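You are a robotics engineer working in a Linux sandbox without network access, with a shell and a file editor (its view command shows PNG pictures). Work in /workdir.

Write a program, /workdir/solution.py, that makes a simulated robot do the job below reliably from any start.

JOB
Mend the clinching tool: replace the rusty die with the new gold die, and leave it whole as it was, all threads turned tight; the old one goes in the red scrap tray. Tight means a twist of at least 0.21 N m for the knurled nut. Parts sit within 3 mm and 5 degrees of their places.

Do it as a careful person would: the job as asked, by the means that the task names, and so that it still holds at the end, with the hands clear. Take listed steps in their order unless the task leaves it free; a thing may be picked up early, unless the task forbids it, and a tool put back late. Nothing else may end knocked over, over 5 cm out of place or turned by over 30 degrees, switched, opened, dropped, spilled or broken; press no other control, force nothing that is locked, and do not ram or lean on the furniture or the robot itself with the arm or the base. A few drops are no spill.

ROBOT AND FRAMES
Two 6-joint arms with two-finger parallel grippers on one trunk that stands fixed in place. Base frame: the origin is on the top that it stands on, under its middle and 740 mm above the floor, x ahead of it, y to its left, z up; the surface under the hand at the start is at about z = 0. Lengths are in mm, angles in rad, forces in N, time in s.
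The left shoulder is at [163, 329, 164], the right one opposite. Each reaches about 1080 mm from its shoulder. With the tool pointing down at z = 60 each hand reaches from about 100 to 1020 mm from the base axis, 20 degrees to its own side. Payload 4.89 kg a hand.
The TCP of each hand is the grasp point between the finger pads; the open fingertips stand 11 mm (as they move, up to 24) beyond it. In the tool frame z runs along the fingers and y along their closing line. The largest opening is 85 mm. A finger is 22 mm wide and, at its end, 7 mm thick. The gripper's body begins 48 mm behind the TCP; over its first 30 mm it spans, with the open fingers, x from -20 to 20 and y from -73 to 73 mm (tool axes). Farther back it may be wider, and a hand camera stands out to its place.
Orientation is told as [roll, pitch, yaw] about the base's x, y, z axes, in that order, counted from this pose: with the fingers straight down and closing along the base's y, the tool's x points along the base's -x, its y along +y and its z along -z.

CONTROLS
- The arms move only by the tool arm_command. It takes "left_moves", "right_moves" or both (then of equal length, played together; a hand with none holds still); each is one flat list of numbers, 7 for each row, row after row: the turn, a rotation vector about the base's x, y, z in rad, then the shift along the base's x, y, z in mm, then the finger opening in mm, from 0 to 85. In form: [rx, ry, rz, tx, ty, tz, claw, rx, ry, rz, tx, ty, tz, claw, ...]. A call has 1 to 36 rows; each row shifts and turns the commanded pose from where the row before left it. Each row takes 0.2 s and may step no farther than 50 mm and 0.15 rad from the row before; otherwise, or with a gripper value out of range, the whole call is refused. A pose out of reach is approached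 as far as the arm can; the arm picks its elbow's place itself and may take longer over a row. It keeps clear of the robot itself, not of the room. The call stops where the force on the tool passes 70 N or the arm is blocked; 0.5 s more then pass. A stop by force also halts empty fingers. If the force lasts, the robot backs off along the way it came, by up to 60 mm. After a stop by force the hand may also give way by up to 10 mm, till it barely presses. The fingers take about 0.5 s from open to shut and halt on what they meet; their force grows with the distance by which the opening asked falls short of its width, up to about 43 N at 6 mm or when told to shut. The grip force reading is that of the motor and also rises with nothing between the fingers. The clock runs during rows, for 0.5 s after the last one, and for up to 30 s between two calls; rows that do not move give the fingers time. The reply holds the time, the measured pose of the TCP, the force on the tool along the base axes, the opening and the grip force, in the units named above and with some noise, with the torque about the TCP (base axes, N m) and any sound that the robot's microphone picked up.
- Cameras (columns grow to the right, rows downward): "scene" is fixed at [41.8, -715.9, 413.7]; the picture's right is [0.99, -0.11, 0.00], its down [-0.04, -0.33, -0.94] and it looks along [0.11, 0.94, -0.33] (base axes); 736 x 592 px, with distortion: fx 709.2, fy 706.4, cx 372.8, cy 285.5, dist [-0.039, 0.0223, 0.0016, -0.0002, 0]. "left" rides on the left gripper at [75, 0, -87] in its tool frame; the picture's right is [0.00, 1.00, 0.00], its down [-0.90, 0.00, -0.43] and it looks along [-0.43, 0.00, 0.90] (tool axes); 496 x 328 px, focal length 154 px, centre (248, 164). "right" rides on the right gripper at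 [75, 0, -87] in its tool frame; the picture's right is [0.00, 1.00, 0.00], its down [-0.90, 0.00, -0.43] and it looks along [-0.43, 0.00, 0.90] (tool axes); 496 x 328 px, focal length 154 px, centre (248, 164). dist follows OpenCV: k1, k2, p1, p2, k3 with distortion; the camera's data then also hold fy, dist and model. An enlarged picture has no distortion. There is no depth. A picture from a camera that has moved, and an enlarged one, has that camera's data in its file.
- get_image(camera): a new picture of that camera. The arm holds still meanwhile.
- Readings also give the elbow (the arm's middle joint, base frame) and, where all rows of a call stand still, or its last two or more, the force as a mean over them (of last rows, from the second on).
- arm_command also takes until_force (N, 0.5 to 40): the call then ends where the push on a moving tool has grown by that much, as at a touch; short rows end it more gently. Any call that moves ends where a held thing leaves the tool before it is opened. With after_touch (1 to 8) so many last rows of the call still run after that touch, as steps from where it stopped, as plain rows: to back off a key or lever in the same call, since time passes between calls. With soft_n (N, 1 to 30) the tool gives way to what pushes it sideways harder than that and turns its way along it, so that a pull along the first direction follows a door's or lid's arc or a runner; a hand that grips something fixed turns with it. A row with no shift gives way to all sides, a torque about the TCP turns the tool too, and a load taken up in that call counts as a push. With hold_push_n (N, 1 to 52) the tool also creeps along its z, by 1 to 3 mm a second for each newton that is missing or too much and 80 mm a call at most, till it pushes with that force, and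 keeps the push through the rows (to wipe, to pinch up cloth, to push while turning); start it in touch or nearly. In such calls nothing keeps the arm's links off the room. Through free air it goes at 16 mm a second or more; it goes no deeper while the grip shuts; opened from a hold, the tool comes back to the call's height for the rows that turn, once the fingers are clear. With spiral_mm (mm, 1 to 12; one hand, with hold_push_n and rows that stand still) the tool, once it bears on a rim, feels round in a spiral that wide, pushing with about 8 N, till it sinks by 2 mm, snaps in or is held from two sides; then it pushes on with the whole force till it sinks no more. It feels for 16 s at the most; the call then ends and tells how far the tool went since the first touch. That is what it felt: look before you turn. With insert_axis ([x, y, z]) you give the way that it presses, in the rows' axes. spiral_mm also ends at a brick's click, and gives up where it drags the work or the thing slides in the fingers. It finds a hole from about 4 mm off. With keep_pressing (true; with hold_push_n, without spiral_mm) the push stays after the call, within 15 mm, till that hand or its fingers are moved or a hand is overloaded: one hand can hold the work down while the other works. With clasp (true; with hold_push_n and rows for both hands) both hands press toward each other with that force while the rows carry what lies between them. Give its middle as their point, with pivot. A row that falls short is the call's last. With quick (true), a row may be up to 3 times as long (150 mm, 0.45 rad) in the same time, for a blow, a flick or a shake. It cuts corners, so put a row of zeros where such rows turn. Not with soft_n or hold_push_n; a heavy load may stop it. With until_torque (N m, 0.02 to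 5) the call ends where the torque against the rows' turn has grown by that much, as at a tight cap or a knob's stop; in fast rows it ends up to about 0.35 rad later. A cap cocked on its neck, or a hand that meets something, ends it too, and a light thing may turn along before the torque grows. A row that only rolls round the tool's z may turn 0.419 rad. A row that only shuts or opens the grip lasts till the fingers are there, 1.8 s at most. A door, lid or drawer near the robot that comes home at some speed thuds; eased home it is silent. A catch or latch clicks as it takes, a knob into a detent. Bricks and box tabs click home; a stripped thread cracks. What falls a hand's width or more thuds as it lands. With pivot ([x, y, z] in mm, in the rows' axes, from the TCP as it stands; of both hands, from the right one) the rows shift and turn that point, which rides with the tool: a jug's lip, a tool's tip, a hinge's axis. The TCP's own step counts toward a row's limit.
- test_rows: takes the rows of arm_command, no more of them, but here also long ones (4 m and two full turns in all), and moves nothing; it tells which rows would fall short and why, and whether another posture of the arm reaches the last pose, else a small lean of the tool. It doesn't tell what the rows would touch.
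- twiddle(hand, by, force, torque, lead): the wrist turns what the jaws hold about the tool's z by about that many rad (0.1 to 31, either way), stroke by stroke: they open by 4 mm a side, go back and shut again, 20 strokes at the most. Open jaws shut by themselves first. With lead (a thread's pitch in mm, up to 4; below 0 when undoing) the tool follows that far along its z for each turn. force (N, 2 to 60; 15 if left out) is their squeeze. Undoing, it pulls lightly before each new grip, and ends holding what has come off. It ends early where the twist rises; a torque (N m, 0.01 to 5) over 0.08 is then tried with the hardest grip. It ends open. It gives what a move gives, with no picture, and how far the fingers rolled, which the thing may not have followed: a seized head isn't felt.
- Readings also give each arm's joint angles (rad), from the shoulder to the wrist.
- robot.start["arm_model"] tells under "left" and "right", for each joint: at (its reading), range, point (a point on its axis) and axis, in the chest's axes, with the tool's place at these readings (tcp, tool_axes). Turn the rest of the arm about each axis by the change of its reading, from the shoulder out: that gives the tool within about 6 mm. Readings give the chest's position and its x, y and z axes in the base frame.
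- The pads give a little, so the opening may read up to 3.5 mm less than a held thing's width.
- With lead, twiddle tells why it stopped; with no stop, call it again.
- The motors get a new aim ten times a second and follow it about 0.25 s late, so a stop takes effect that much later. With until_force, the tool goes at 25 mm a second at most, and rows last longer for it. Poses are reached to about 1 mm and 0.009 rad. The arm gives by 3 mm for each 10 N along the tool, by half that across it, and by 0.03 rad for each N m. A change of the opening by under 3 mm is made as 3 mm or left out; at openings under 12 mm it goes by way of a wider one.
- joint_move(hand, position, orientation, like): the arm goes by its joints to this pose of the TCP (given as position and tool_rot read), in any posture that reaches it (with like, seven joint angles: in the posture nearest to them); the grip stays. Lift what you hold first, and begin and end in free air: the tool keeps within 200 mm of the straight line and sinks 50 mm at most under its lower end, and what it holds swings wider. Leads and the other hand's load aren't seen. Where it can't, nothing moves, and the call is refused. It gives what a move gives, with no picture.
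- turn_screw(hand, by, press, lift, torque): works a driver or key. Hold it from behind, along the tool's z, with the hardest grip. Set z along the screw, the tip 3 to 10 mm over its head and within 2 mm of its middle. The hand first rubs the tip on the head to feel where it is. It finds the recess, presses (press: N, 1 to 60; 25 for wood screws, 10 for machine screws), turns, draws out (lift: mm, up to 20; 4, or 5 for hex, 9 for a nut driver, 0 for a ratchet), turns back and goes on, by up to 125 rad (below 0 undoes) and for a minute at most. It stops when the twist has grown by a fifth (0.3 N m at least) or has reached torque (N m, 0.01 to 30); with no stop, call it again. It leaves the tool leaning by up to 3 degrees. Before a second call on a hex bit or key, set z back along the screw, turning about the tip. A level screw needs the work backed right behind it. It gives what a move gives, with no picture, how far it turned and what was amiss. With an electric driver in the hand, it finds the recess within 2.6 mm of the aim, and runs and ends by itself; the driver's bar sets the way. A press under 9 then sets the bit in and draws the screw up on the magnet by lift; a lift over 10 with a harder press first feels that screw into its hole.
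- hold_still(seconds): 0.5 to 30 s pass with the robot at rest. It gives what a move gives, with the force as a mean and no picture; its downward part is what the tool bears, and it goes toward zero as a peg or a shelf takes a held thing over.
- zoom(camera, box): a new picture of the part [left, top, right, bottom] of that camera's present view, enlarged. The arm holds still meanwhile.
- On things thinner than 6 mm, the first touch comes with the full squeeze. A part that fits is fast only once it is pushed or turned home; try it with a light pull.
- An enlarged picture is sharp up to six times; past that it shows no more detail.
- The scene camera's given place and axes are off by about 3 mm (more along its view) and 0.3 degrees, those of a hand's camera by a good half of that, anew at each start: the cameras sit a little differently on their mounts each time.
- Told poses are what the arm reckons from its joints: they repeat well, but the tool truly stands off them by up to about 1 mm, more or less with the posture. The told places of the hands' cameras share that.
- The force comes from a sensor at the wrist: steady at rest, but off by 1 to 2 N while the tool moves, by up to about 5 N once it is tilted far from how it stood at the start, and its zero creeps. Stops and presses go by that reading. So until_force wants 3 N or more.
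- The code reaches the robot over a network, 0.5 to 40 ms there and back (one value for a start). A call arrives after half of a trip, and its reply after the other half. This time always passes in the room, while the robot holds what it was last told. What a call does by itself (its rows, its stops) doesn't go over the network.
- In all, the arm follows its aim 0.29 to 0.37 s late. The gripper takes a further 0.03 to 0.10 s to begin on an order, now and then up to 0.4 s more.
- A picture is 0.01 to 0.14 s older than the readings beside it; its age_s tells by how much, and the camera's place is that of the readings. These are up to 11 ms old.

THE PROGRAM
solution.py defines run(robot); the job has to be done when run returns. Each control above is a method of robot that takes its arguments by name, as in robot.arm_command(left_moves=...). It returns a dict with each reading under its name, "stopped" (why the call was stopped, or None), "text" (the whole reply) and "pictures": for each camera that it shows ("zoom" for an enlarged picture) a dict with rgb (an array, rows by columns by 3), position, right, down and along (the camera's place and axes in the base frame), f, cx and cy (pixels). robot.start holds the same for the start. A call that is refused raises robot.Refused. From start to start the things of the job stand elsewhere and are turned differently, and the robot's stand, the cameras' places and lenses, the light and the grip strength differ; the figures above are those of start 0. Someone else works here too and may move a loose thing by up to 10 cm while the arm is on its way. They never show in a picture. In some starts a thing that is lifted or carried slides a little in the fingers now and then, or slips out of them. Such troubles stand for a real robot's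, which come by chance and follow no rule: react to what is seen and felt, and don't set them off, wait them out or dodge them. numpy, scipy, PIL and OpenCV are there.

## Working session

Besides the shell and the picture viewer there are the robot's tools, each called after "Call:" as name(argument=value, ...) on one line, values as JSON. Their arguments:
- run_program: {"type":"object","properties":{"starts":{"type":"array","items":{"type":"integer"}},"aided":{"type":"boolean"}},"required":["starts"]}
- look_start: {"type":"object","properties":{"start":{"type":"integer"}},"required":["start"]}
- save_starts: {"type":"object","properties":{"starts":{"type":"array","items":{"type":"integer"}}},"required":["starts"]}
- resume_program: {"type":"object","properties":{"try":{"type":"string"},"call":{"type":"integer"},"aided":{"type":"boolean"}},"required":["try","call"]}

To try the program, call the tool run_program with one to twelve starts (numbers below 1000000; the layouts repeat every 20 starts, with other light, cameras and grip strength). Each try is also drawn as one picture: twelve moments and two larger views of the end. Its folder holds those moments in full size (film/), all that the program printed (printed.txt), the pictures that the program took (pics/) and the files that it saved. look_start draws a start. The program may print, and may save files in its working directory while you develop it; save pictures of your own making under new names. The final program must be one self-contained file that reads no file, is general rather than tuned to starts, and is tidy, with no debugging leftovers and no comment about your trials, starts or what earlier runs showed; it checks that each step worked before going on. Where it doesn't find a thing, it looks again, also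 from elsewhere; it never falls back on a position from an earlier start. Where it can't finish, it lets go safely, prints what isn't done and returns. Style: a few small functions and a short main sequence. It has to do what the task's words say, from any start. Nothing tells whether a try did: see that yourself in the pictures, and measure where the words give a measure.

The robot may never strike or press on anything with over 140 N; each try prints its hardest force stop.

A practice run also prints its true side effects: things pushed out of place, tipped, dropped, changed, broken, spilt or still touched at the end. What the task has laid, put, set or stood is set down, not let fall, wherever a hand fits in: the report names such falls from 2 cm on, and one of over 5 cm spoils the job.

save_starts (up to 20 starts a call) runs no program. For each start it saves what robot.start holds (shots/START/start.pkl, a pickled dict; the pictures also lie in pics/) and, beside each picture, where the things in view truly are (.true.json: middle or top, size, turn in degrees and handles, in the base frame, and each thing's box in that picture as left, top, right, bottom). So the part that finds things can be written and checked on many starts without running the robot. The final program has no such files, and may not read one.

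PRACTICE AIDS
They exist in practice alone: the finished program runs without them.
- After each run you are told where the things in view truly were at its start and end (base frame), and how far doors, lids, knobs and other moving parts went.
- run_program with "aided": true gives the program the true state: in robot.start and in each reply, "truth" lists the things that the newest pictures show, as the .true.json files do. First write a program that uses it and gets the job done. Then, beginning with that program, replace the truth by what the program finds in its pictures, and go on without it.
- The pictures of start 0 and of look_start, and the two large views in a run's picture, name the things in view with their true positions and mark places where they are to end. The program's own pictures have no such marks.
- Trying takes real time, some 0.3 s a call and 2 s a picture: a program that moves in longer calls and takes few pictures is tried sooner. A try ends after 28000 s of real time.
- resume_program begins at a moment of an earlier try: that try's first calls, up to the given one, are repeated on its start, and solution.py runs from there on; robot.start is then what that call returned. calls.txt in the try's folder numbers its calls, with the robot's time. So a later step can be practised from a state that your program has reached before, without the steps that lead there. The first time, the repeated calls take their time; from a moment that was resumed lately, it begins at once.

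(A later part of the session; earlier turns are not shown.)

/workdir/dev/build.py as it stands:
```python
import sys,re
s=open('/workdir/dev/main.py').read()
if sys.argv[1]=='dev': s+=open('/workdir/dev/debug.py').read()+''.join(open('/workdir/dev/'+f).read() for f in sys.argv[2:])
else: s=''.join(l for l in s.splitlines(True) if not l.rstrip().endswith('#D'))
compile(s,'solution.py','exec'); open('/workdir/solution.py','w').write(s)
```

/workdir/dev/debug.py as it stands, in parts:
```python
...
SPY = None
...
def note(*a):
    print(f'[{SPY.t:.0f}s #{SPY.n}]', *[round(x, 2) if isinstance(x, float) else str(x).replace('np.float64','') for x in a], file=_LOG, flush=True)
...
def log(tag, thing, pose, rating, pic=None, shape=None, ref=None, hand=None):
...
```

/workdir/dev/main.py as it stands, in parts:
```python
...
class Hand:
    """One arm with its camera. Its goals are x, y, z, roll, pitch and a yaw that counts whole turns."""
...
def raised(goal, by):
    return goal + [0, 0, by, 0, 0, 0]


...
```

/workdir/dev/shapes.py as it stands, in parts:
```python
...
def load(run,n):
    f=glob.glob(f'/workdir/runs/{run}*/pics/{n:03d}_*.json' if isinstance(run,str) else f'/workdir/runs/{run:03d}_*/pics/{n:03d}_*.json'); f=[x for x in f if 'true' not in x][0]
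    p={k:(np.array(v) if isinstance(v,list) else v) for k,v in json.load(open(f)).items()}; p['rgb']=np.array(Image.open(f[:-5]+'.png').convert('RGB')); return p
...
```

Call:
run_program(starts=[40,52,56,57,58,59,41,43,47,49,50,55], aided=true)

```text
start 40: the program ran to its end; ended at 515 s after 1653 calls; force stops 0; side effects: none; picture: runs/017_start40/film.png
truly, at the start (base frame, mm): gold die middle [86.0, 44.0, 13.0], turned -21.0 degrees; guide bridge middle [180.0, 200.0, 53.0], turned -90.0 degrees; red spring sleeve middle [180.0, 200.0, 71.0], turned -90.0 degrees; punch middle [180.0, 200.0, 70.0], turned -90.0 degrees; knurled nut middle [180.0, 260.0, 65.0], turned -90.0 degrees; knurled nut middle [180.0, 140.0, 65.0], turned -90.0 degrees; red scrap tray top [167.0, -113.0, 4.0], turned -52.0 degrees; leaflet middle [489.0, 129.0, 133.0], turned -80.0 degrees; parts block middle [260.0, 580.0, 13.0], turned -90.0 degrees
truly, at the end (base frame, mm): gold die middle [86.0, 44.0, 13.0], turned -21.0 degrees; guide bridge middle [180.0, 200.0, 53.0], turned -90.0 degrees; red spring sleeve middle [180.0, 200.0, 71.0], turned -90.0 degrees; punch middle [180.0, 200.0, 70.0], turned -90.0 degrees; knurled nut middle [180.0, 260.0, 65.0], turned -90.0 degrees; knurled nut middle [180.0, 140.0, 65.0], turned -90.0 degrees; red scrap tray top [167.0, -113.0, 4.0], turned -52.0 degrees; leaflet middle [489.0, 129.0, 133.0], turned -80.0 degrees; red scrap tray middle [167.0, -113.0, 18.0], turned -52.0 degrees
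Stopped: the punch or its place is out of reach. Not done: take out the punch, take off the sleeve, take off the first nut, take off the second nut, take off the bridge, scrap the rusty die, seat the gold die, put on the bridge, tighten the first nut, tighten the second nut, put on the sleeve, put in the punch

start 52: the program ran to its end; ended at 121 s after 86 calls; force stops 0; side effects: none; picture: runs/017_start52/film.png
truly, at the start (base frame, mm): gold die middle [262.0, 165.0, 13.0], turned -153.0 degrees; guide bridge middle [180.0, 150.0, 53.0], turned -90.0 degrees; red spring sleeve middle [180.0, 150.0, 71.0], turned -90.0 degrees; punch middle [180.0, 150.0, 70.0], turned -90.0 degrees; knurled nut middle [180.0, 210.0, 65.0], turned -90.0 degrees; knurled nut middle [180.0, 90.0, 65.0], turned -90.0 degrees; rusty die middle [180.0, 150.0, 27.0], turned -90.0 degrees; leaflet middle [487.0, 115.0, 133.0], turned -86.0 degrees; parts block middle [260.0, 530.0, 13.0], turned -90.0 degrees
truly, at the end (base frame, mm): 
Stopped: row 1 steps farther than a row can; nothing moved. Not done: take off the first nut, take off the second nut, take off the bridge, scrap the rusty die, seat the gold die, put on the bridge, tighten the first nut, tighten the second nut, put on the sleeve, put in the punch

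start 56: the program ran to its end; ended at 940 s after 509 calls; force stops 0; side effects: none; picture: runs/017_start56/film.png
truly, at the start (base frame, mm): gold die middle [222.0, 324.0, 13.0], turned 35.0 degrees; guide bridge middle [180.0, 150.0, 53.0], turned -90.0 degrees; red spring sleeve middle [180.0, 150.0, 71.0], turned -90.0 degrees; punch middle [180.0, 150.0, 70.0], turned -90.0 degrees; knurled nut middle [180.0, 210.0, 65.0], turned -90.0 degrees; knurled nut middle [180.0, 90.0, 65.0], turned -90.0 degrees; rusty die middle [180.0, 150.0, 27.0], turned -90.0 degrees; red scrap tray top [240.0, -129.0, 4.0], turned -95.0 degrees; leaflet middle [468.0, 184.0, 133.0], turned -102.0 degrees; red scrap tray middle [240.0, -129.0, 18.0], turned -95.0 degrees; parts block middle [260.0, 530.0, 13.0], turned -90.0 degrees
truly, at the end (base frame, mm): gold die middle [222.0, 324.0, 13.0], turned 35.0 degrees; guide bridge middle [111.0, -156.0, 9.0], turned -90.0 degrees; punch middle [260.0, 455.0, 33.0], turned -90.0 degrees; knurled nut middle [293.0, 259.0, 9.0], turned -5.0 degrees; knurled nut middle [66.0, 180.0, 9.0], turned -5.0 degrees; rusty die middle [181.0, 151.0, 34.0], turned -101.0 degrees; red scrap tray top [240.0, -129.0, 4.0], turned -95.0 degrees; leaflet middle [468.0, 184.0, 133.0], turned -102.0 degrees; red scrap tray middle [240.0, -129.0, 18.0], turned -95.0 degrees; parts block middle [260.0, 530.0, 13.0], turned -90.0 degrees
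Stopped: the fingers did not get the rusty die. Not done: scrap the rusty die, seat the gold die, put on the bridge, tighten the first nut, tighten the second nut, put on the sleeve, put in the punch

start 57: the program ran to its end; ended at 995 s after 595 calls; force stops 39, the hardest at 105 N; side effects: none; picture: runs/017_start57/film.png
truly, at the start (base frame, mm): gold die middle [182.0, 241.0, 13.0], turned -57.0 degrees; guide bridge middle [280.0, 100.0, 53.0], turned -90.0 degrees; red spring sleeve middle [280.0, 100.0, 71.0], turned -90.0 degrees; punch middle [280.0, 100.0, 70.0], turned -90.0 degrees; knurled nut middle [280.0, 160.0, 65.0], turned -90.0 degrees; knurled nut middle [280.0, 40.0, 65.0], turned -90.0 degrees; red scrap tray top [267.0, -270.0, 4.0], turned -114.0 degrees; leaflet middle [580.0, -11.0, 133.0], turned -95.0 degrees; parts block middle [360.0, 480.0, 13.0], turned -90.0 degrees; red scrap tray middle [267.0, -270.0, 18.0], turned -114.0 degrees
truly, at the end (base frame, mm): gold die middle [182.0, 241.0, 13.0], turned -57.0 degrees; guide bridge middle [280.0, 100.0, 53.0], turned -90.0 degrees; red spring sleeve middle [399.0, 102.0, 15.0], turned -86.0 degrees; punch middle [360.0, 405.0, 33.0], turned 29.0 degrees; knurled nut middle [280.0, 160.0, 72.0], turned -6.0 degrees; knurled nut middle [165.0, 100.0, 9.0], turned -28.0 degrees; rusty die middle [280.0, 100.0, 27.0], turned -90.0 degrees; red scrap tray top [267.0, -270.0, 4.0], turned -114.0 degrees
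Stopped: the hand is blocked. Not done: take off the second nut, take off the bridge, scrap the rusty die, seat the gold die, put on the bridge, tighten the first nut, tighten the second nut, put on the sleeve, put in the punch

start 58: the program ran to its end; ended at 804 s after 500 calls; force stops 3, the hardest at 89 N; side effects: none; picture: runs/017_start58/film.png
truly, at the start (base frame, mm): gold die middle [150.0, 268.0, 13.0], turned 33.0 degrees; guide bridge middle [280.0, 0.0, 53.0], turned -90.0 degrees; red spring sleeve middle [280.0, 0.0, 71.0], turned -90.0 degrees; punch middle [280.0, 0.0, 70.0], turned -90.0 degrees; knurled nut middle [280.0, 60.0, 65.0], turned -90.0 degrees; knurled nut middle [280.0, -60.0, 65.0], turned -90.0 degrees; red scrap tray top [332.0, -264.0, 4.0], turned -123.0 degrees; leaflet middle [568.0, -106.0, 133.0], turned -86.0 degrees; parts block middle [360.0, 380.0, 13.0], turned -90.0 degrees; red scrap tray middle [332.0, -264.0, 18.0], turned -123.0 degrees
truly, at the end (base frame, mm): guide bridge middle [280.0, 0.0, 53.0], turned -90.0 degrees; red spring sleeve middle [280.0, 0.0, 71.0], turned -90.0 degrees; punch middle [280.0, 0.0, 70.0], turned 115.0 degrees; knurled nut middle [280.0, 60.0, 64.0], turned -27.0 degrees; knurled nut middle [280.0, -60.0, 64.0], turned -23.0 degrees; rusty die middle [331.0, -264.0, 17.0], turned -92.0 degrees; red scrap tray top [332.0, -264.0, 4.0], turned -123.0 degrees; leaflet middle [568.0, -106.0, 133.0], turned -86.0 degrees; red scrap tray middle [332.0, -264.0, 18.0], turned -123.0 degrees
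The tool is mended.

start 59: the program ran to its end; ended at 4 s after 3 calls; force stops 1, the hardest at 70 N; side effects: none; picture: runs/017_start59/film.png
truly, at the start (base frame, mm): gold die middle [192.0, 170.0, 13.0], turned -16.0 degrees; guide bridge middle [180.0, 0.0, 53.0], turned -90.0 degrees; red spring sleeve middle [180.0, 0.0, 71.0], turned -90.0 degrees; punch middle [180.0, 0.0, 70.0], turned -90.0 degrees; knurled nut middle [180.0, 60.0, 65.0], turned -90.0 degrees; knurled nut middle [180.0, -60.0, 65.0], turned -90.0 degrees; red scrap tray top [378.0, -346.0, 4.0], turned -105.0 degrees; red scrap tray middle [378.0, -346.0, 18.0], turned -105.0 degrees; leaflet middle [399.0, 40.0, 133.0], turned -98.0 degrees
truly, at the end (base frame, mm): gold die middle [192.0, 170.0, 13.0], turned -16.0 degrees; guide bridge middle [180.0, 0.0, 53.0], turned -90.0 degrees; red spring sleeve middle [180.0, 0.0, 71.0], turned -90.0 degrees; punch middle [180.0, 0.0, 70.0], turned -90.0 degrees; knurled nut middle [180.0, 60.0, 65.0], turned -90.0 degrees; knurled nut middle [180.0, -60.0, 65.0], turned -90.0 degrees; red scrap tray top [378.0, -346.0, 4.0], turned -105.0 degrees; red scrap tray middle [378.0, -346.0, 18.0], turned -105.0 degrees; leaflet middle [399.0, 40.0, 133.0], turned -98.0 degrees
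Stopped: the left arm could not move aside. Not done: move the left arm aside, find the things, measure the tool, take out the punch, take off the sleeve, take off the first nut, take off the second nut, take off the bridge, scrap the rusty die, seat the gold die, put on the bridge, tighten the first nut, tighten the second nut, put on the sleeve, put in the punch

start 41: the program ran to its end; ended at 889 s after 495 calls; force stops 0; side effects: none; picture: runs/017_start41/film.png
truly, at the start (base frame, mm): gold die middle [391.0, 78.0, 13.0], turned -149.0 degrees; guide bridge middle [280.0, 50.0, 53.0], turned -90.0 degrees; red spring sleeve middle [280.0, 50.0, 71.0], turned -90.0 degrees; punch middle [280.0, 50.0, 70.0], turned -90.0 degrees; knurled nut middle [280.0, 110.0, 65.0], turned -90.0 degrees; knurled nut middle [280.0, -10.0, 65.0], turned -90.0 degrees; red scrap tray top [332.0, -213.0, 4.0], turned -122.0 degrees; leaflet middle [589.0, -23.0, 133.0], turned -80.0 degrees; parts block middle [360.0, 430.0, 13.0], turned -90.0 degrees; red scrap tray middle [332.0, -213.0, 18.0], turned -122.0 degrees
truly, at the end (base frame, mm): gold die middle [280.0, 50.0, 27.0], turned -61.0 degrees; guide bridge middle [196.0, -49.0, 9.0], turned -89.0 degrees; red spring sleeve middle [168.0, 90.0, 15.0], turned -90.0 degrees; punch middle [361.0, 354.0, 33.0], turned -90.0 degrees; knurled nut middle [396.0, 156.0, 9.0], turned -11.0 degrees; knurled nut middle [395.0, 3.0, 9.0], turned -5.0 degrees; rusty die middle [338.0, -190.0, 18.0], turned -146.0 degrees; red scrap tray top [332.0, -213.0, 4.0], turned -122.0 degrees; red scrap tray middle [332.0, -213.0, 18.0], turned -122.0 degrees; leaflet middle [589.0, -23.0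, 133.0], turned -80.0 degrees
Stopped: the fingers did not get the bridge. Not done: put on the bridge, tighten the first nut, tighten the second nut, put on the sleeve, put in the punch

start 43: the simulator could not run this start; take another

start 47: the program ran to its end; ended at 604 s after 467 calls; force stops 0; side effects: clinch nut1 on the floor; picture: runs/017_start47/film.png
truly, at the start (base frame, mm): gold die middle [309.0, 302.0, 13.0], turned -117.0 degrees; guide bridge middle [230.0, 150.0, 53.0], turned -90.0 degrees; red spring sleeve middle [230.0, 150.0, 71.0], turned -90.0 degrees; punch middle [230.0, 150.0, 70.0], turned -90.0 degrees; knurled nut middle [230.0, 210.0, 65.0], turned -90.0 degrees; knurled nut middle [230.0, 90.0, 65.0], turned -90.0 degrees; red scrap tray top [329.0, -191.0, 4.0], turned -81.0 degrees; leaflet middle [530.0, 225.0, 133.0], turned -78.0 degrees; parts block middle [310.0, 530.0, 13.0], turned -90.0 degrees; red scrap tray middle [329.0, -191.0, 18.0], turned -81.0 degrees
truly, at the end (base frame, mm): gold die middle [230.0, 149.0, 27.0], turned -116.0 degrees; guide bridge middle [229.0, 150.0, 53.0], turned -90.0 degrees; red spring sleeve middle [-114.0, 61.0, 15.0], turned -145.0 degrees; punch middle [310.0, 454.0, 33.0], turned -74.0 degrees; knurled nut middle [344.0, 73.0, 9.0], turned -12.0 degrees; knurled nut middle [454.0, -2909.0, -726.0], turned -83.0 degrees; rusty die middle [331.0, -192.0, 17.0], turned -141.0 degrees; red scrap tray top [329.0, -191.0, 4.0], turned -81.0 degrees; red scrap tray middle [329.0, -191.0, 18.0], turned -81.0 degrees
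Stopped: row 2 steps farther than a row can; nothing moved. Not done: tighten the first nut, tighten the second nut, put on the sleeve, put in the punch

start 49: the program ran to its end; ended at 762 s after 875 calls; force stops 0; side effects: clinch die worn on the floor; picture: runs/017_start49/film.png
truly, at the start (base frame, mm): gold die middle [193.0, 352.0, 13.0], turned -122.0 degrees; guide bridge middle [230.0, 100.0, 53.0], turned -90.0 degrees; red spring sleeve middle [230.0, 100.0, 71.0], turned -90.0 degrees; punch middle [230.0, 100.0, 70.0], turned -90.0 degrees; knurled nut middle [230.0, 160.0, 65.0], turned -90.0 degrees; knurled nut middle [230.0, 40.0, 65.0], turned -90.0 degrees; red scrap tray top [171.0, -257.0, 4.0], turned -58.0 degrees; leaflet middle [454.0, 65.0, 133.0], turned -85.0 degrees; parts block middle [310.0, 480.0, 13.0], turned -90.0 degrees
truly, at the end (base frame, mm): gold die middle [193.0, 352.0, 13.0], turned -122.0 degrees; guide bridge middle [39.0, 187.0, 9.0], turned -90.0 degrees; red spring sleeve middle [117.0, 150.0, 15.0], turned -90.0 degrees; punch middle [310.0, 404.0, 33.0], turned -144.0 degrees; knurled nut middle [231.0, 274.0, 9.0], turned -5.0 degrees; knurled nut middle [117.0, 230.0, 9.0], turned -3.0 degrees; red scrap tray top [171.0, -257.0, 4.0], turned -58.0 degrees; leaflet middle [454.0, 65.0, 133.0], turned -85.0 degrees; red scrap tray middle [171.0, -257.0, 18.0], turned -58.0 degrees
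Stopped: the rusty die is not where it should be. Not done: scrap the rusty die, seat the gold die, put on the bridge, tighten the first nut, tighten the second nut, put on the sleeve, put in the punch

start 50: the program ran to its end; ended at 515 s after 425 calls; force stops 0; side effects: none; picture: runs/017_start50/film.png
truly, at the start (base frame, mm): gold die middle [15.0, 276.0, 13.0], turned -108.0 degrees; guide bridge middle [180.0, 100.0, 53.0], turned -90.0 degrees; red spring sleeve middle [180.0, 100.0, 71.0], turned -90.0 degrees; punch middle [180.0, 100.0, 70.0], turned -90.0 degrees; knurled nut middle [180.0, 160.0, 65.0], turned -90.0 degrees; knurled nut middle [180.0, 40.0, 65.0], turned -90.0 degrees; red scrap tray top [218.0, -243.0, 4.0], turned -80.0 degrees; red scrap tray middle [218.0, -243.0, 18.0], turned -80.0 degrees; parts block middle [260.0, 480.0, 13.0], turned -90.0 degrees
truly, at the end (base frame, mm): gold die middle [15.0, 276.0, 13.0], turned -108.0 degrees; guide bridge middle [180.0, 100.0, 53.0], turned -90.0 degrees; red spring sleeve middle [66.0, 180.0, 15.0], turned -90.0 degrees; punch middle [260.0, 404.0, 33.0], turned -90.0 degrees; knurled nut middle [180.0, 160.0, 65.0], turned -90.0 degrees; knurled nut middle [180.0, 120.0, 65.0], turned -7.0 degrees; red scrap tray top [251.0, -233.0, 4.0], turned -74.0 degrees; red scrap tray middle [251.0, -233.0, 18.0], turned -74.0 degrees
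Stopped: row 13 steps farther than a row can; nothing moved. Not done: take off the first nut, take off the second nut, take off the bridge, scrap the rusty die, seat the gold die, put on the bridge, tighten the first nut, tighten the second nut, put on the sleeve, put in the punch

start 55: the program ran to its end; ended at 950 s after 693 calls; force stops 0; side effects: none; picture: runs/017_start55/film.png
truly, at the start (base frame, mm): gold die middle [109.0, 105.0, 13.0], turned 163.0 degrees; guide bridge middle [230.0, 100.0, 53.0], turned -90.0 degrees; red spring sleeve middle [230.0, 100.0, 71.0], turned -90.0 degrees; punch middle [230.0, 100.0, 70.0], turned -90.0 degrees; knurled nut middle [230.0, 160.0, 65.0], turned -90.0 degrees; knurled nut middle [230.0, 40.0, 65.0], turned -90.0 degrees; red scrap tray top [178.0, -250.0, 4.0], turned -74.0 degrees; leaflet middle [439.0, 134.0, 133.0], turned -84.0 degrees; parts block middle [310.0, 480.0, 13.0], turned -90.0 degrees
truly, at the end (base frame, mm): 
Stopped: the fingers did not get the rusty die. Not done: scrap the rusty die, seat the gold die, put on the bridge, tighten the first nut, tighten the second nut, put on the sleeve, put in the punch
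```

```bash
cd /workdir; cat > dev/lg.sh <<'E'
#!/bin/bash
# lg.sh RUN START N : the troubled part of a log
f=$(ls -d /workdir/runs/$(printf %03d $1)_start$2)/log.txt
grep -E "DROP|TROUBLE|examine|blobs|pick .* lean ([1-3]|0\.[6-9])|!|felt|Trace|Error" $f | grep -v "torque grew" | sed -E 's/ +/ /g; s/\[ /[/g; s/array//g; s/right hand out of reach, approached as far as the arm can/OOR/; s/the commanded pose is now the measured one//' | cut -c1-${4:-170} | head -${3:-30}
E
chmod +x dev/lg.sh; for s in 40 52 59; do echo == $s; dev/lg.sh 17 $s 8 260; done; for s in 56 57; do echo == $s; dev/lg.sh 17 $s 26; done
```

```text
== 40
[15s #5] blobs gold die []
[15s #5] blobs gold die []
[24s #7] blobs gold die []
[24s #7] blobs gold die []
[24s #7] blobs gold die [(([83., 50.]), 67)]
[36s #111] TROUBLE the punch or its place is out of reach
[44s #114] blobs punch [(([158., -68.]), 93)]
[55s #120] examine punch [197.4 -70.8 24.8] yaw 137.8 tilt 65 r 0.30 ([180.0, 200.0], 43.0, -90.0, 0)
== 52
[18s #6] blobs gold die [(([265., 167.]), 49)]
[71s #40] DROP sleeve row 5 at [66. 180.1 44.1]
[73s #42] TROUBLE the sleeve slipped
[77s #45] blobs sleeve [(([-9., 198.]), 70)]
[88s #51] examine sleeve [0.1 185. 13.9] yaw -56.2 tilt 90 r 0.92 ([-8.0, 198.0], -6.0, -147.0, 90)
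[98s #58] pick sleeve lean 0.7 at [-17.12 210.2 54.14 0. 0.87 2.16]
[116s #81] ! ["OOR: row 5 (row 5: the arm would meet the robot's body; short by 4.0 mm and 0.052 rad)"]
[116s #82] ! ["OOR: row 1 (row 1: the arm would meet the robot's body; short by 5.0 mm and 0.07 rad)"]
== 59
[2s #1] ! ['stops so far: 1, the hardest at 70 N', 'stopped in row 10 (left hand): the force on the tool passed its limit at 70 N (the readings are from after the stop); ']
[3s #2] ! ['stops so far: 1, the hardest at 70 N']
[4s #3] ! ['stops so far: 1, the hardest at 70 N']
== 56
[16s #6] blobs gold die [(([221., 326.]), 52)]
[70s #40] DROP sleeve row 3 at [262.2 171.7 71.3]
[72s #42] TROUBLE the sleeve slipped
[76s #45] blobs sleeve [(([254., 163.]), 43)]
[87s #51] examine sleeve [253.7 162.9 0.1] yaw 0.0 r 0.95 ([254.0, 163.0], 0.0, -87.0, 0)
[94s #55] TROUBLE the sleeve is not where it should be
[96s #58] blobs sleeve [(([317., 95.]), 26)]
[107s #64] examine sleeve [317.2 95.5 0.2] yaw 0.0 r 0.95 ([317.0, 96.0], 0.0, -86.0, 0)
[351s #208] DROP bridge row 8 at [141.7 -20.8 89.4]
[354s #210] TROUBLE the bridge slipped
[358s #213] blobs bridge [(([138., 16.]), 488), (([688., 727.]), 165)]
[368s #219] examine bridge [136.2 13.1 18.6] yaw 141.5 tilt 163 r 0.75 ([137.0, 14.0], 0.0, -39.0, 27)
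[391s #224] TROUBLE the bridge or its place is out of reach
[395s #227] blobs bridge [(([135., 7.]), 501)]
[405s #233] examine bridge [135.4 6.2 0.2] yaw -35.0 r 0.88 ([135.0, 6.0], 0.0, -35.0, 0)
[453s #262] DROP rusty die row 2 at [194.4 80.4 117.9]
[455s #264] TROUBLE the rusty die slipped
[459s #267] blobs rusty die []
[470s #273] examine rusty die [199.6 67.6 29.5] yaw 0.5 tilt 78 r 0.38 ([181.0, 151.0], 13.0, -101.0, 55)
[470s #273] examine rusty die [199.6 67.6 29.5] yaw 0.5 tilt 78 r 0.38 ([181.0, 151.0], 13.0, -101.0, 55)
[481s #276] blobs rusty die []
[485s #279] blobs rusty die []
[489s #282] blobs rusty die []
[500s #289] examine rusty die [157.5 66.1 34.8] yaw 176.8 tilt 88 r 0.40 ([181.0, 151.0], 13.0, -101.0, 55)
[500s #289] examine rusty die [157.5 66.5 35.9] yaw -179.0 tilt 88 r 0.41 ([181.0, 151.0], 13.0, -101.0, 55)
[520s #295] examine rusty die [176.8 149.2 13. ] yaw 92.4 tilt 23 r 0.50 ([181.0, 151.0], 13.0, -101.0, 55)
== 57
[19s #6] blobs gold die []
[19s #6] blobs gold die [(([181., 243.]), 65)]
[50s #22] DROP punch row 8 at [325. 268.9 104.9]
[52s #24] TROUBLE the punch slipped
[56s #27] blobs punch [(([318., -209.]), 16), (([323., 298.]), 46), (([744., 356.]), 111)]
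[67s #63] examine punch [319.3 329.9 5.1] yaw -85.7 tilt 78 r 0.56 ([323.0, 303.0], -14.0, -167.0, 78)
[205s #151] DROP first nut row 3 at [208.2 76.6 78.8]
[208s #153] TROUBLE the first nut slipped
[212s #156] blobs first nut [(([261., -228.]), 103)]
[222s #162] examine first nut [255. -208.2 38. ] yaw -114.2 tilt 101 r 0.32 ([-34.0, -124.0], -2.0, 40.0, 90)
[222s #162] examine first nut [255. -208.2 38. ] yaw -114.2 tilt 101 r 0.32 ([-34.0, -124.0], -2.0, 40.0, 90)
[241s #168] examine first nut [223.8 68.3 20.4] yaw 0.2 tilt 82 r 0.47 ([280.0, 160.0], 56.0, -90.0, 0)
[241s #168] examine first nut [224. 72.2 19.1] yaw 0.2 tilt 82 r 0.54 ([280.0, 160.0], 56.0, -90.0, 0)
[260s #175] TROUBLE the first nut or its place is out of reach
[263s #178] blobs first nut [(([266., -226.]), 112)]
[274s #184] examine first nut [230.9 -255.9 46.9] yaw -28.8 tilt 91 r 0.29 ([-34.0, -124.0], -2.0, 40.0, 90)
[274s #184] examine first nut [310. -217.7 41.1] yaw 65.5 tilt 120 r 0.32 ([-34.0, -124.0], -2.0, 40.0, 90)
[292s #190] examine first nut [244.2 96.6 30. ] yaw -7.7 tilt 79 r 0.46 ([280.0, 160.0], 56.0, -90.0, 0)
[292s #190] examine first nut [244.2 96.6 30. ] yaw -7.7 tilt 79 r 0.46 ([280.0, 160.0], 56.0, -90.0, 0)
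[304s #193] pick first nut lean 1.57 at [252. 96.91 91.19 -0. -0.19 0.02]
[304s #194] TROUBLE the first nut is not where it should be
[306s #197] blobs first nut []
[316s #203] examine first nut [262. 113.8 35.3] yaw -8.2 tilt 94 r 0.38 ([280.0, 160.0], 56.0, -90.0, 0)
[316s #203] examine first nut [261.8 64.5 26.9] yaw 36.6 tilt 90 r 0.39 ([280.0, 160.0], 56.0, -90.0, 0)
[327s #206] blobs first nut [(([-33., -124.]), 22), (([331., -310.]), 23)]
[339s #212] examine first nut [317.9 -266.6 46. ] yaw -20.3 tilt 87 r 0.31 ([-34.0, -124.0], -2.0, 40.0, 90)
```

```bash
cd /workdir && for s in 41 47 49 50 55 58; do echo == $s; dev/lg.sh 17 $s 200 135 | grep -vE "blobs|r 0\.[123][0-9] " | head -17; done; python3 - <<'E'
from PIL import Image
ims=[Image.open(f'/workdir/runs/017_start{s}/film.png').crop((0,600,1280,1000)) for s in (59,56,41)]
c=Image.new('RGB',(1280,1200)); [c.paste(i,(0,400*k)) for k,i in enumerate(ims)]; c.save('/workdir/pics/m.png')
E
```

```text
== 41
[312s #192] DROP rusty die row 14 at [332.2 -216.3 81.3]
[315s #194] TROUBLE the rusty die slipped
[329s #203] examine rusty die [332.2 -181. 18. ] yaw -56.3 tilt 90 r 0.55 ([338.0, -190.0], -2.0, -146.0, 90)
[347s #215] DROP gold die row 4 at [296.9 53.8 68.3]
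[349s #217] TROUBLE the gold die slipped
[363s #226] examine gold die [357.1 65.2 23.8] yaw 179.7 tilt 170 r 0.49 ([361.0, 66.0], -8.0, -123.0, 72)
[363s #226] examine gold die [349.6 66.9 10.3] yaw 0.3 tilt 72 r 0.66 ([361.0, 66.0], -8.0, -123.0, 72)
[376s #229] pick gold die lean 0.7 at [371.39 65.39 58.52 0. 0.55 -0.08]
[410s #258] ! ['the right tool went since the first touch: [-0.6, 0.9, 0.1]', 'stopped in row 1 (right hand): it sank and bears again, 
[410s #258] felt at [280.4 50.7 48.5] yaw 1.59 off [-0.5 1.4 0.1] w 27.7 F [1.1 -0.7 1.1] T 0.01 STOP
[425s #273] DROP bridge row 4 at [235.9 -6.1 109.2]
[428s #275] TROUBLE the bridge slipped
[442s #284] examine bridge [201. -52. 0.1] yaw -89.1 r 0.88 ([199.0, -51.0], 0.0, -89.0, 0)
[463s #289] TROUBLE the bridge or its place is out of reach
[476s #298] examine bridge [197.4 -49.1 0.7] yaw -89.2 r 0.87 ([196.0, -49.0], 0.0, -89.0, 0)
[497s #306] TROUBLE the fingers did not get the bridge
[511s #315] examine bridge [197.8 -49.1 0.5] yaw 90.8 tilt 3 r 0.88 ([196.0, -49.0], 0.0, -89.0, 0)
== 47
[49s #35] DROP punch row 9 at [278.8 333.1 108. ]
[52s #37] TROUBLE the punch slipped
[66s #46] examine punch [257.5 260.4 5.2] yaw 77.0 tilt 79 r 0.59 ([260.0, 288.0], -12.0, -145.0, 78)
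[77s #56] pick punch lean 0.9 at [263.4 311. 63.78 0. 0.46 1.45]
[314s #206] DROP second nut row 0 at [253.8 181.9 111.1]
[316s #208] TROUBLE the second nut slipped
[332s #249] examine second nut [230.5 209.4 64. ] yaw 90.2 r 0.50 ([230.0, 210.0], 64.0, -11.0, 0)
[332s #249] examine second nut [230.5 209.4 64. ] yaw 90.2 r 0.50 ([230.0, 210.0], 64.0, -11.0, 0)
[375s #278] DROP bridge row 3 at [144.3 166.8 67.4]
[377s #280] TROUBLE the bridge slipped
[392s #289] examine bridge [78.4 149.3 -0.1] yaw -75.8 tilt 2 r 0.87 ([77.0, 150.0], 0.0, -76.0, 0)
[405s #307] pick bridge lean 0.7 at [75.04 160.88 67.1 0. -0.7 -1.33]
[418s #329] ! ["OOR: row 15 (row 15: the arm would meet the robot's body; short by 14.0 mm and 0.122 rad)"]
[419s #331] ! ["OOR: row 1 (row 1: the arm would meet the robot's body; short by 10.0 mm and 0.122 rad)"]
[420s #332] ! ["OOR: row 1 (row 1: the arm would meet the robot's body; short by 4.0 mm and 0.035 rad)"]
[421s #333] TROUBLE the bridge did not go into its place
[504s #404] ! ['the right tool went since the first touch: [-1.5, 0.0, -0.1]', 'stopped in row 1 (right hand): it sank and bears again,
== 49
[48s #22] DROP punch row 9 at [280.6 286. 104.5]
[50s #24] TROUBLE the punch slipped
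[64s #33] examine punch [248.9 191.1 23.3] yaw -113.4 tilt 100 r 0.58 ([257.0, 218.0], -1.0, 49.0, 100)
[83s #42] ! ['OOR: row 23 (row 23: joint 3 at its end (1 is at the shoulder); short by 6.0 mm and 0.07 rad)']
[83s #42] pick punch lean 0.9 at [267.24 243.5 122.3 0. 0.82 1.19]
[364s #261] ! ['heard: thud, thud']
[364s #261] DROP rusty die row 5 at [215. -9.4 103.4]
[367s #263] TROUBLE the rusty die slipped
[382s #272] examine rusty die [186.9 38.2 36.5] yaw 172.1 tilt 92 r 0.40 
[382s #272] examine rusty die [201.3 -18.8 13. ] yaw 100.6 tilt 68 r 0.41 
[412s #288] examine rusty die [187. 39.8 34.8] yaw -7.0 tilt 88 r 0.41 
[412s #288] examine rusty die [186.7 41.5 35.5] yaw 19.9 tilt 90 r 0.43 
[424s #296] pick rusty die lean 0.7 at [213.72 41.3 79.66 0. 0.86 0.01]
[424s #297] TROUBLE the rusty die is not where it should be
[438s #306] examine rusty die [186.8 36.4 32.6] yaw 179.7 tilt 92 r 0.40 
[438s #306] examine rusty die [186.8 36.4 32.6] yaw 179.7 tilt 92 r 0.40 
[468s #322] examine rusty die [227. 90.6 43.1] yaw 177.5 tilt 156 r 0.44 
== 50
[177s #100] DROP first nut row 6 at [179.6 172.4 111.3]
[179s #102] TROUBLE the first nut slipped
[218s #236] examine first nut [286.1 -259.1 14.5] yaw 4.6 tilt 96 r 0.44 ([180.0, 120.0], 56.0, -7.0, 0)
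[218s #236] examine first nut [286.1 -259.1 14.5] yaw 4.6 tilt 96 r 0.44 ([180.0, 120.0], 56.0, -7.0, 0)
[229s #245] pick first nut lean 2.35 at [293.58 -257.77 72.3 -0. 0.68 0.16]
[229s #246] TROUBLE the first nut is not where it should be
[242s #255] examine first nut [288.8 -271.7 14.7] yaw 13.6 tilt 97 r 0.44 ([180.0, 120.0], 56.0, -7.0, 0)
[242s #255] examine first nut [288. -265. 10.2] yaw 13.6 tilt 99 r 0.52 ([180.0, 120.0], 56.0, -7.0, 0)
[260s #260] TROUBLE the first nut or its place is out of reach
[273s #269] examine first nut [299.9 -238. 18.3] yaw 13.4 tilt 95 r 0.46 ([180.0, 120.0], 56.0, -7.0, 0)
[273s #269] examine first nut [299.9 -238. 18.3] yaw 13.4 tilt 95 r 0.46 ([180.0, 120.0], 56.0, -7.0, 0)
[284s #278] pick first nut lean 2.35 at [307.58 -236.77 72.05 -0. 0.7 0.18]
[284s #279] TROUBLE the first nut is not where it should be
[344s #306] examine first nut [187. -212. 11.4] yaw -175.0 tilt 78 r 0.48 ([180.0, 120.0], 56.0, -7.0, 0)
[344s #306] examine first nut [262.4 -182.6 32.3] yaw 17.7 tilt 75 r 0.49 ([180.0, 120.0], 56.0, -7.0, 0)
[357s #310] TROUBLE the first nut is not where it should be
[387s #373] examine first nut [293. -205.5 23.6] yaw 2.8 tilt 94 r 0.40 ([180.0, 120.0], 56.0, -7.0, 0)
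== 55
[56s #24] DROP punch row 11 at [287.8 320.7 105.5]
[59s #26] TROUBLE the punch slipped
[74s #35] examine punch [301.2 344. 55.2] yaw 180.0 tilt 180 r 0.78 ([302.0, 344.0], 0.0, 29.0, 180)
[82s #43] pick punch lean 2.35 at [288.75 342.32 62.3 0. -0.79 0.14]
[114s #66] examine punch [93.4 163.2 4.3] yaw 85.6 tilt 79 r 0.54 ([94.0, 191.0], -14.0, 23.0, 78)
[124s #80] pick punch lean 0.9 at [92.32 213.39 56.86 0. 0.46 1.59]
[156s #111] DROP sleeve row 2 at [173.1 142.2 99.5]
[159s #113] TROUBLE the sleeve slipped
[173s #122] examine sleeve [134.4 113.7 13.9] yaw -39.5 tilt 90 r 0.89 ([146.0, 104.0], -6.0, -132.0, 90)
[179s #125] pick sleeve lean 0.9 at [156.31 94.37 61.02 -0. 0.67 -0.73]
[185s #130] TROUBLE the fingers did not get the sleeve
[198s #139] examine sleeve [156.7 93.7 14.3] yaw 137.3 tilt 90 r 0.90 ([146.0, 104.0], -6.0, -132.0, 90)
[209s #142] pick sleeve lean 0.9 at [135.2 111.9 63.14 0. 0.67 2.41]
[326s #221] DROP first nut row 13 at [227.3 272.6 38.6]
[329s #223] TROUBLE the first nut slipped
[367s #270] examine first nut [201.9 233.3 13.2] yaw -68.5 tilt 89 r 0.51 ([230.0, 160.0], 56.0, -90.0, 0)
[367s #270] examine first nut [201.9 233.3 13.2] yaw -68.5 tilt 89 r 0.51 ([230.0, 160.0], 56.0, -90.0, 0)
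== 58
[309s #177] DROP bridge row 4 at [203. 64.3 71.3]
[312s #179] TROUBLE the bridge slipped
[327s #188] examine bridge [168.9 34. 0.4] yaw 97.8 tilt 2 r 0.85 ([168.0, 33.0], 0.0, -82.0, 0)
[637s #389] DROP sleeve row 7 at [280.1 0.3 104.2]
[650s #394] ! ['the right tool went since the first touch: [0.9, -1.3, -1.0]', 'stopped in row 1 (right hand): it sank and bears again,
[650s #394] felt at [281.4 6.2 99.9] yaw 1.58 off [1.7 -2.8 11.8] w 28.4 F [0.1 -0.4 1.5] T -0.02 STOP
[651s #395] TROUBLE the sleeve did not go into its place
[665s #402] ! ['the right tool went since the first touch: [1.4, -3.9, -4.4]', 'stopped in row 1 (right hand): it sank and bears again,
[665s #402] felt at [281.7 4.3 99.5] yaw 1.57 off [1.4 -3. 4.2] w 28.4 F [-0.7 1.1 1.1] T -0.01 STOP
[666s #403] TROUBLE the sleeve did not go into its place
[688s #424] DROP punch row 4 at [333.1 204.7 79.4]
[691s #426] TROUBLE the punch slipped
[701s #446] ! ['stops so far: 1, the hardest at 87 N', 'stopped in row 23 (right hand): the force on the tool passed its limit at 87 N 
[702s #447] ! ['stops so far: 2, the hardest at 89 N', 'stopped in row 4 (right hand): the force on the tool passed its limit at 89 N (
[704s #448] ! ['stops so far: 3, the hardest at 89 N', 'stopped in row 4 (right hand): the force on the tool passed its limit at 86 N (
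[704s #448] TROUBLE the hand is blocked
[709s #450] ! ['stops so far: 3, the hardest at 89 N']
```

View /workdir/pics/m.png

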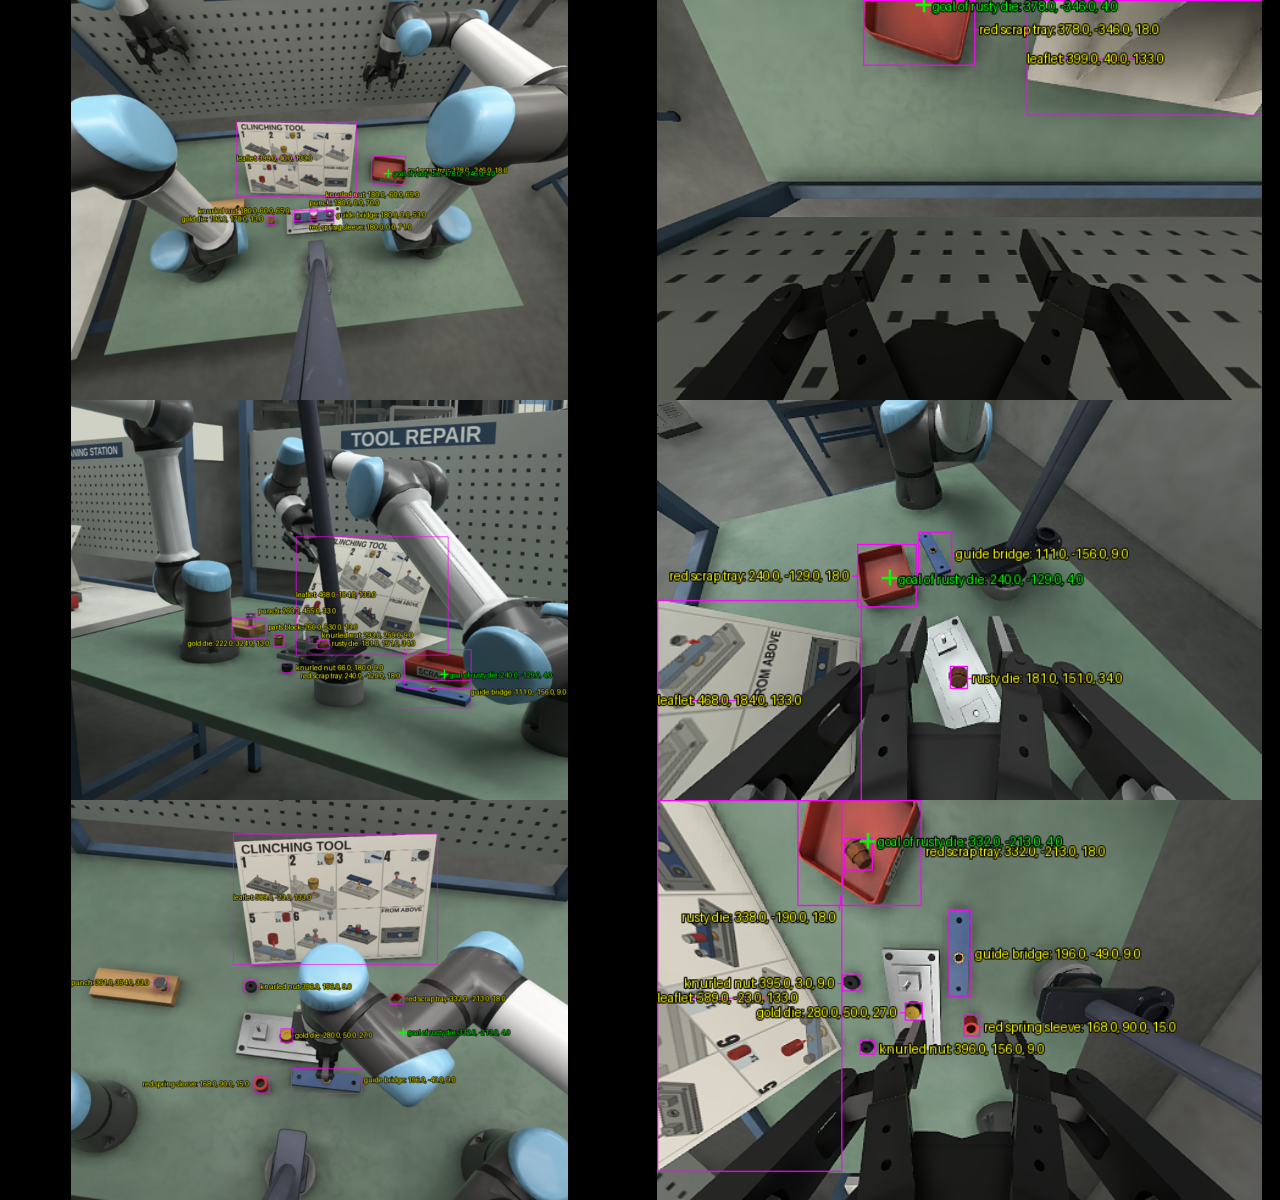

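```bash
cd /workdir && python3 - <<'E'
import pickle,numpy as np
for k in range(20):
    s=pickle.load(open(f'shots/{k}/start.pkl','rb')); print(k,np.round(s['left_position']).astype(int),np.round(s['right_position']).astype(int),end=' | ' if k%3!=2 else '\n')
E
echo; sed -n '/DROP punch row 4/,+12p' runs/017_start58/log.txt | cut -c1-200; grep -n -m1 -B7 -A2 "force on the tool" runs/017_start57/log.txt | cut -c1-200; sed -n '/DROP bridge row 4/,+14p' runs/017_start41/log.txt | cut -c1-190 | tail -11; sed -n 440,448p runs/017_start58/calls.txt | cut -c1-300
```

```text
0 [382 583 340] [383  63 281] | 1 [624 348 355] [ 544 -138  315] | 2 [531 179 315] [ 525 -196  331]
3 [533 403 360] [ 551 -104  293] | 4 [616 251 338] [ 517 -220  348] | 5 [455 438 353] [387  28 372]
6 [448 462 292] [475  13 299] | 7 [410 535 383] [561  -6 316] | 8 [457 493 369] [560 -28 317]
9 [459 497 322] [561  -4 308] | 10 [388 480 293] [ 513 -282  293] | 11 [464 315 380] [559 -45 283]
12 [532 585 313] [385  49 362] | 13 [552 227 333] [ 560 -372  333] | 14 [617 339 306] [ 528 -189  369]
15 [636 495 281] [556 -78 316] | 16 [542 574 371] [383  63 299] | 17 [533 440 362] [556 -76 331]
18 [502 250 295] [ 524 -200  374] | 19 [529 188 275] [ 516 -219  357] | 
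[688s #424] DROP punch row 4 at [333.1 204.7  79.4]
[691s #426] TROUBLE the punch slipped
[695s #429] blobs punch [(array([349., 253.]), 48), (array([531., 370.]), 8), (array([747., 258.]), 57)]
[701s #446]   ! ['stops so far: 1, the hardest at 87 N', 'stopped in row 23 (right hand): the force on the tool passed its limit at 87 N (the readings are from after the stop); the commanded pose is n
[702s #447]   ! ['stops so far: 2, the hardest at 89 N', 'stopped in row 4 (right hand): the force on the tool passed its limit at 89 N (the readings are from after the stop); the commanded pose is no
[704s #448]   ! ['stops so far: 3, the hardest at 89 N', 'stopped in row 4 (right hand): the force on the tool passed its limit at 86 N (the readings are from after the stop); the commanded pose is no
[704s #448] TROUBLE the hand is blocked
[709s #450]   ! ['stops so far: 3, the hardest at 89 N']
[709s #451] blobs punch [(array([ 350., -207.]), 108), (array([349., 254.]), 44), (array([ 413., -286.]), 6)]
[715s #453]   ! ['stops so far: 3, the hardest at 89 N']
[721s #456]   ! ['stops so far: 3, the hardest at 89 N']
[721s #457] examine punch [ 355.4 -202.8   29.6] yaw -42.8 tilt 71 r 0.24  ([349.0, 255.0], -14.0, -52.0, 78)
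[721s #457] examine punch [ 373.2 -235.1   75.9] yaw -179.8 tilt 151 r 0.31  ([349.0, 255.0], -14.0, -52.0, 78)
133-[660s #461] pick second nut lean 0.0 at [279.67 159.24 116.44  -0.     0.     1.57]
134-[660s #462] measure second nut [279.7 158.7  64. ] yaw 90.1  r 0.56 d [ 0.07 -0.7   0.  ] rot [0. 0. 0.] ([280.0, 160.0], 64.0, -3.0, 0)
135-[665s #465] gripped at [279.6 158.8  90.1] yaw 1.57 off [-0.1  0.1  0.1] w 28.0 F [-0.3  0.1  0.8] T -0.01 
136-[666s #466] lifted at [279.9 158.7 110.2] yaw 1.57  w 28.0 F [-0.3 -0.2 -0.4] T -0.03 
137-[669s #470] DROP second nut row 0 at [312.4 163.4 110.6]
138-[671s #472] TROUBLE the second nut slipped
139-[675s #475] blobs second nut [(array([ 728., -576.]), 72), (array([744., 333.]), 35)]
140:[686s #478]   ! ['stops so far: 1, the hardest at 70 N', 'stopped in row 11 (right hand): the force on the tool passed its limit at 70 N (the readings are from after the stop); the commanded pose 
141-[687s #479]   ! ['stops so far: 2, the hardest at 70 N', 'stopped in row 4 (right hand): the force on the tool passed its limit at 70 N (the readings are from after the stop); the commanded pose i
142-[689s #480]   ! ['stops so far: 3, the hardest at 70 N', 'stopped in row 4 (right hand): the force on the tool passed its limit at 70 N (the readings are from after the stop); the commanded pose i
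[463s #289] TROUBLE the bridge or its place is out of reach
[466s #292] blobs bridge [(array([198., -49.]), 543)]
[476s #298] examine bridge [197.4 -49.1   0.7] yaw -89.2  r 0.87  ([196.0, -49.0], 0.0, -89.0, 0)
[492s #301] pick bridge lean 0.0 at [197.7  -48.6   47.1   -0.     0.     1.58]
[492s #302] measure bridge [197.2 -48.9   0. ] yaw -89.0  r 0.65 d [-0.09  0.14  0.  ] rot [0. 0. 0.] ([196.0, -49.0], 0.0, -89.0, 0)
[495s #304] gripped at [197.5 -48.6  30.1] yaw 1.59 off [0.3 0.3 4.6] w 50.4 F [-0.3  0.2  1.4] T 0.0 STOP
[497s #306] TROUBLE the fingers did not get the bridge
[501s #309] blobs bridge [(array([198., -49.]), 565)]
[511s #315] examine bridge [197.8 -49.1   0.5] yaw 90.8 tilt 3 r 0.88  ([196.0, -49.0], 0.0, -89.0, 0)
[528s #318] pick bridge lean 0.0 at [198.6  -48.8   47.32   0.     0.     1.59]
[528s #319] measure bridge [197.  -48.9   0. ] yaw 91.0  r 0.64 d [-0.39  0.17  0.  ] rot [ 0.  0. -0.] ([196.0, -49.0], 0.0, -89.0, 0)
440 695.6 s test_rows
441 695.6 s test_rows
442 695.7 s test_rows
443 695.7 s test_rows
444 695.8 s test_rows
445 695.8 s test_rows
446 700.9 s arm_command
447 702.2 s arm_command
448 703.5 s arm_command
```

```bash
cd /workdir && cat > dev/x_txt.py <<'E'

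_reaches = Hand.reaches
def _r(self, goal):
    rows = self.rows([raised(goal, 40), raised(goal, -8)], 400, 1.0)
    note(goal, len(rows), self.robot.test_rows(right_moves=sum(rows, []))['text'][:230])
    if SPY.n > 150: raise SystemError
    return _reaches(self, goal)
Hand.reaches = _r
E
python3 dev/build.py dev x_txt.py
```

```text
(no output)
```

Call:
run_program(starts=[40], aided=true)

```text
start 40: the program ran to its end; ended at 39 s after 152 calls; force stops 0; side effects: none; picture: runs/018_start40/film.png
truly, at the start (base frame, mm): gold die middle [86.0, 44.0, 13.0], turned -21.0 degrees; guide bridge middle [180.0, 200.0, 53.0], turned -90.0 degrees; red spring sleeve middle [180.0, 200.0, 71.0], turned -90.0 degrees; punch middle [180.0, 200.0, 70.0], turned -90.0 degrees; knurled nut middle [180.0, 260.0, 65.0], turned -90.0 degrees; knurled nut middle [180.0, 140.0, 65.0], turned -90.0 degrees; red scrap tray top [167.0, -113.0, 4.0], turned -52.0 degrees; leaflet middle [489.0, 129.0, 133.0], turned -80.0 degrees; parts block middle [260.0, 580.0, 13.0], turned -90.0 degrees
truly, at the end (base frame, mm): gold die middle [86.0, 44.0, 13.0], turned -21.0 degrees; guide bridge middle [180.0, 200.0, 53.0], turned -90.0 degrees; red spring sleeve middle [180.0, 200.0, 71.0], turned -90.0 degrees; punch middle [180.0, 200.0, 70.0], turned -90.0 degrees; knurled nut middle [180.0, 260.0, 65.0], turned -90.0 degrees; knurled nut middle [180.0, 140.0, 65.0], turned -90.0 degrees; rusty die middle [180.0, 200.0, 27.0], turned -90.0 degrees; red scrap tray top [167.0, -113.0, 4.0], turned -52.0 degrees; leaflet middle [489.0, 129.0, 133.0], turned -80.0 degrees; red scrap tray middle [167.0, -113.0, 18.0], turned -52.0 degrees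; parts block middle [260.0, 580.0, 13.0], turned -90.0 degrees
urn next(self.stances(part, pose, grip), None)
  File "solution.py", line 495, in <genexpr>
    return (frame(yaw=spin) for _, spin, goal in sorted(rated) if self.hand.reaches(goal))
                                                                  ~~~~~~~~~~~~~~~~~^^^^^^
  File "solution.py", line 1060, in _r
    if SPY.n > 150: raise SystemError
                    ^^^^^^^^^^^^^^^^^
SystemError
```

```bash
cd /workdir && sed -n '/take out the punch/,$p' runs/018_start40/log.txt | sed -E 's/ +/ /g; s/right hand would fall short//; s/\(1 is at the shoulder\)//' | cut -c12-190 | sed -n '1,4p;15,30p'
```

```text
==== take out the punch
180.07 200.31 109.5 0. 0. 1.57] 3 every row is in reach
260.27 657.96 72. 0. 0. 1.57] 3 : row 2, 3 (row 2: joint 3 at its end ; short by 194.0 mm and 0.646 rad; no clear posture reaches the last pose from here)
260.27 657.96 72. 0. 0. 1.05] 4 : row 2, 3, 4 (row 2: joint 3 at its end ; short by 39.0 mm and 0.175 rad; no clear posture reaches the last pose from here)
180.06 196.47 111.7 -0. -0.3 1.57] 3 every row is in reach
260.27 654.12 74.2 -0. -0.3 1.57] 3 : row 2, 3 (row 2: joint 3 at its end ; short by 146.0 mm and 0.506 rad; no clear posture reaches the last pose from here)
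258.35 654.63 74.2 0. -0.3 1.05] 4 : row 3, 4 (row 3: the arm would meet the other arm; short by 153.0 mm and 0.698 rad; no clear posture reaches the last pose from here)
262.19 654.63 74.2 -0. -0.3 2.09] 3 : row 2, 3 (row 2: joint 3 at its end ; short by 166.0 mm and 0.384 rad; no clear posture reaches the last pose from here)
256.95 656.03 74.2 0. -0.3 0.52] 4 : row 2, 3, 4 (row 2: the arm would meet the other arm; short by 81.0 mm and 0.454 rad; no clear posture reaches the last pose from here)
263.6 656.04 74.2 0. -0.3 2.62] 3 : row 2, 3 (row 2: joint 3 at its end ; short by 187.0 mm and 0.227 rad; no clear posture reaches the last pose from here)
256.43 657.95 74.2 -0. -0.3 0. ] 5 : row 2, 3, 4, 5 (row 2: the arm would meet the other arm; short by 27.0 mm and 0.192 rad; no clear posture reaches the last pose from here)
264.11 657.96 74.2 0. -0.3 3.14] 3 : row 2, 3 (row 2: joint 3 at its end ; short by 205.0 mm and 0.14 rad; no clear posture reaches the last pose from here)
256.95 659.87 74.2 0. -0.3 -0.52] 5 : row 2, 3, 4, 5 (row 2: the arm would meet the other arm; short by 42.0 mm and 0.332 rad; no clear posture reaches the last pose from here)
263.59 659.88 74.2 -0. -0.3 3.67] 3 : row 2, 3 (row 2: joint 3 at its end ; short by 219.0 mm and 0.279 rad; no clear posture reaches the last pose from here)
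258.35 661.28 74.2 0. -0.3 -1.05] 6 : row 2, 3, 4, 5, 6 (row 2: the arm would meet the other arm; short by 5.0 mm and 0.052 rad; no clear posture reaches the last pose from here)
260.27 661.79 74.2 -0. -0.3 -1.57] 6 : row 2, 3, 4, 5, 6 (row 2: the arm would meet the other arm; short by 13.0 mm and 0.122 rad; no clear posture reaches the last pose from here
262.19 661.28 74.2 0. -0.3 -2.09] 7 : row 3, 4, 5, 6, 7 (row 3: the arm would meet the other arm; short by 59.0 mm and 0.646 rad; no clear posture reaches the last pose from here)
180.08 204.15 111.7 0. 0.3 1.57] 3 every row is in reach
260.27 661.79 74.2 0. 0.3 1.57] 3 : row 2, 3 (row 2: joint 3 at its end ; short by 224.0 mm and 0.768 rad; no clear posture reaches the last pose from here)
262.19 661.28 74.2 -0. 0.3 1.05] 4 : row 2, 3, 4 (row 2: joint 3 at its end ; short by 75.0 mm and 0.332 rad; no clear posture reaches the last pose from here)
```

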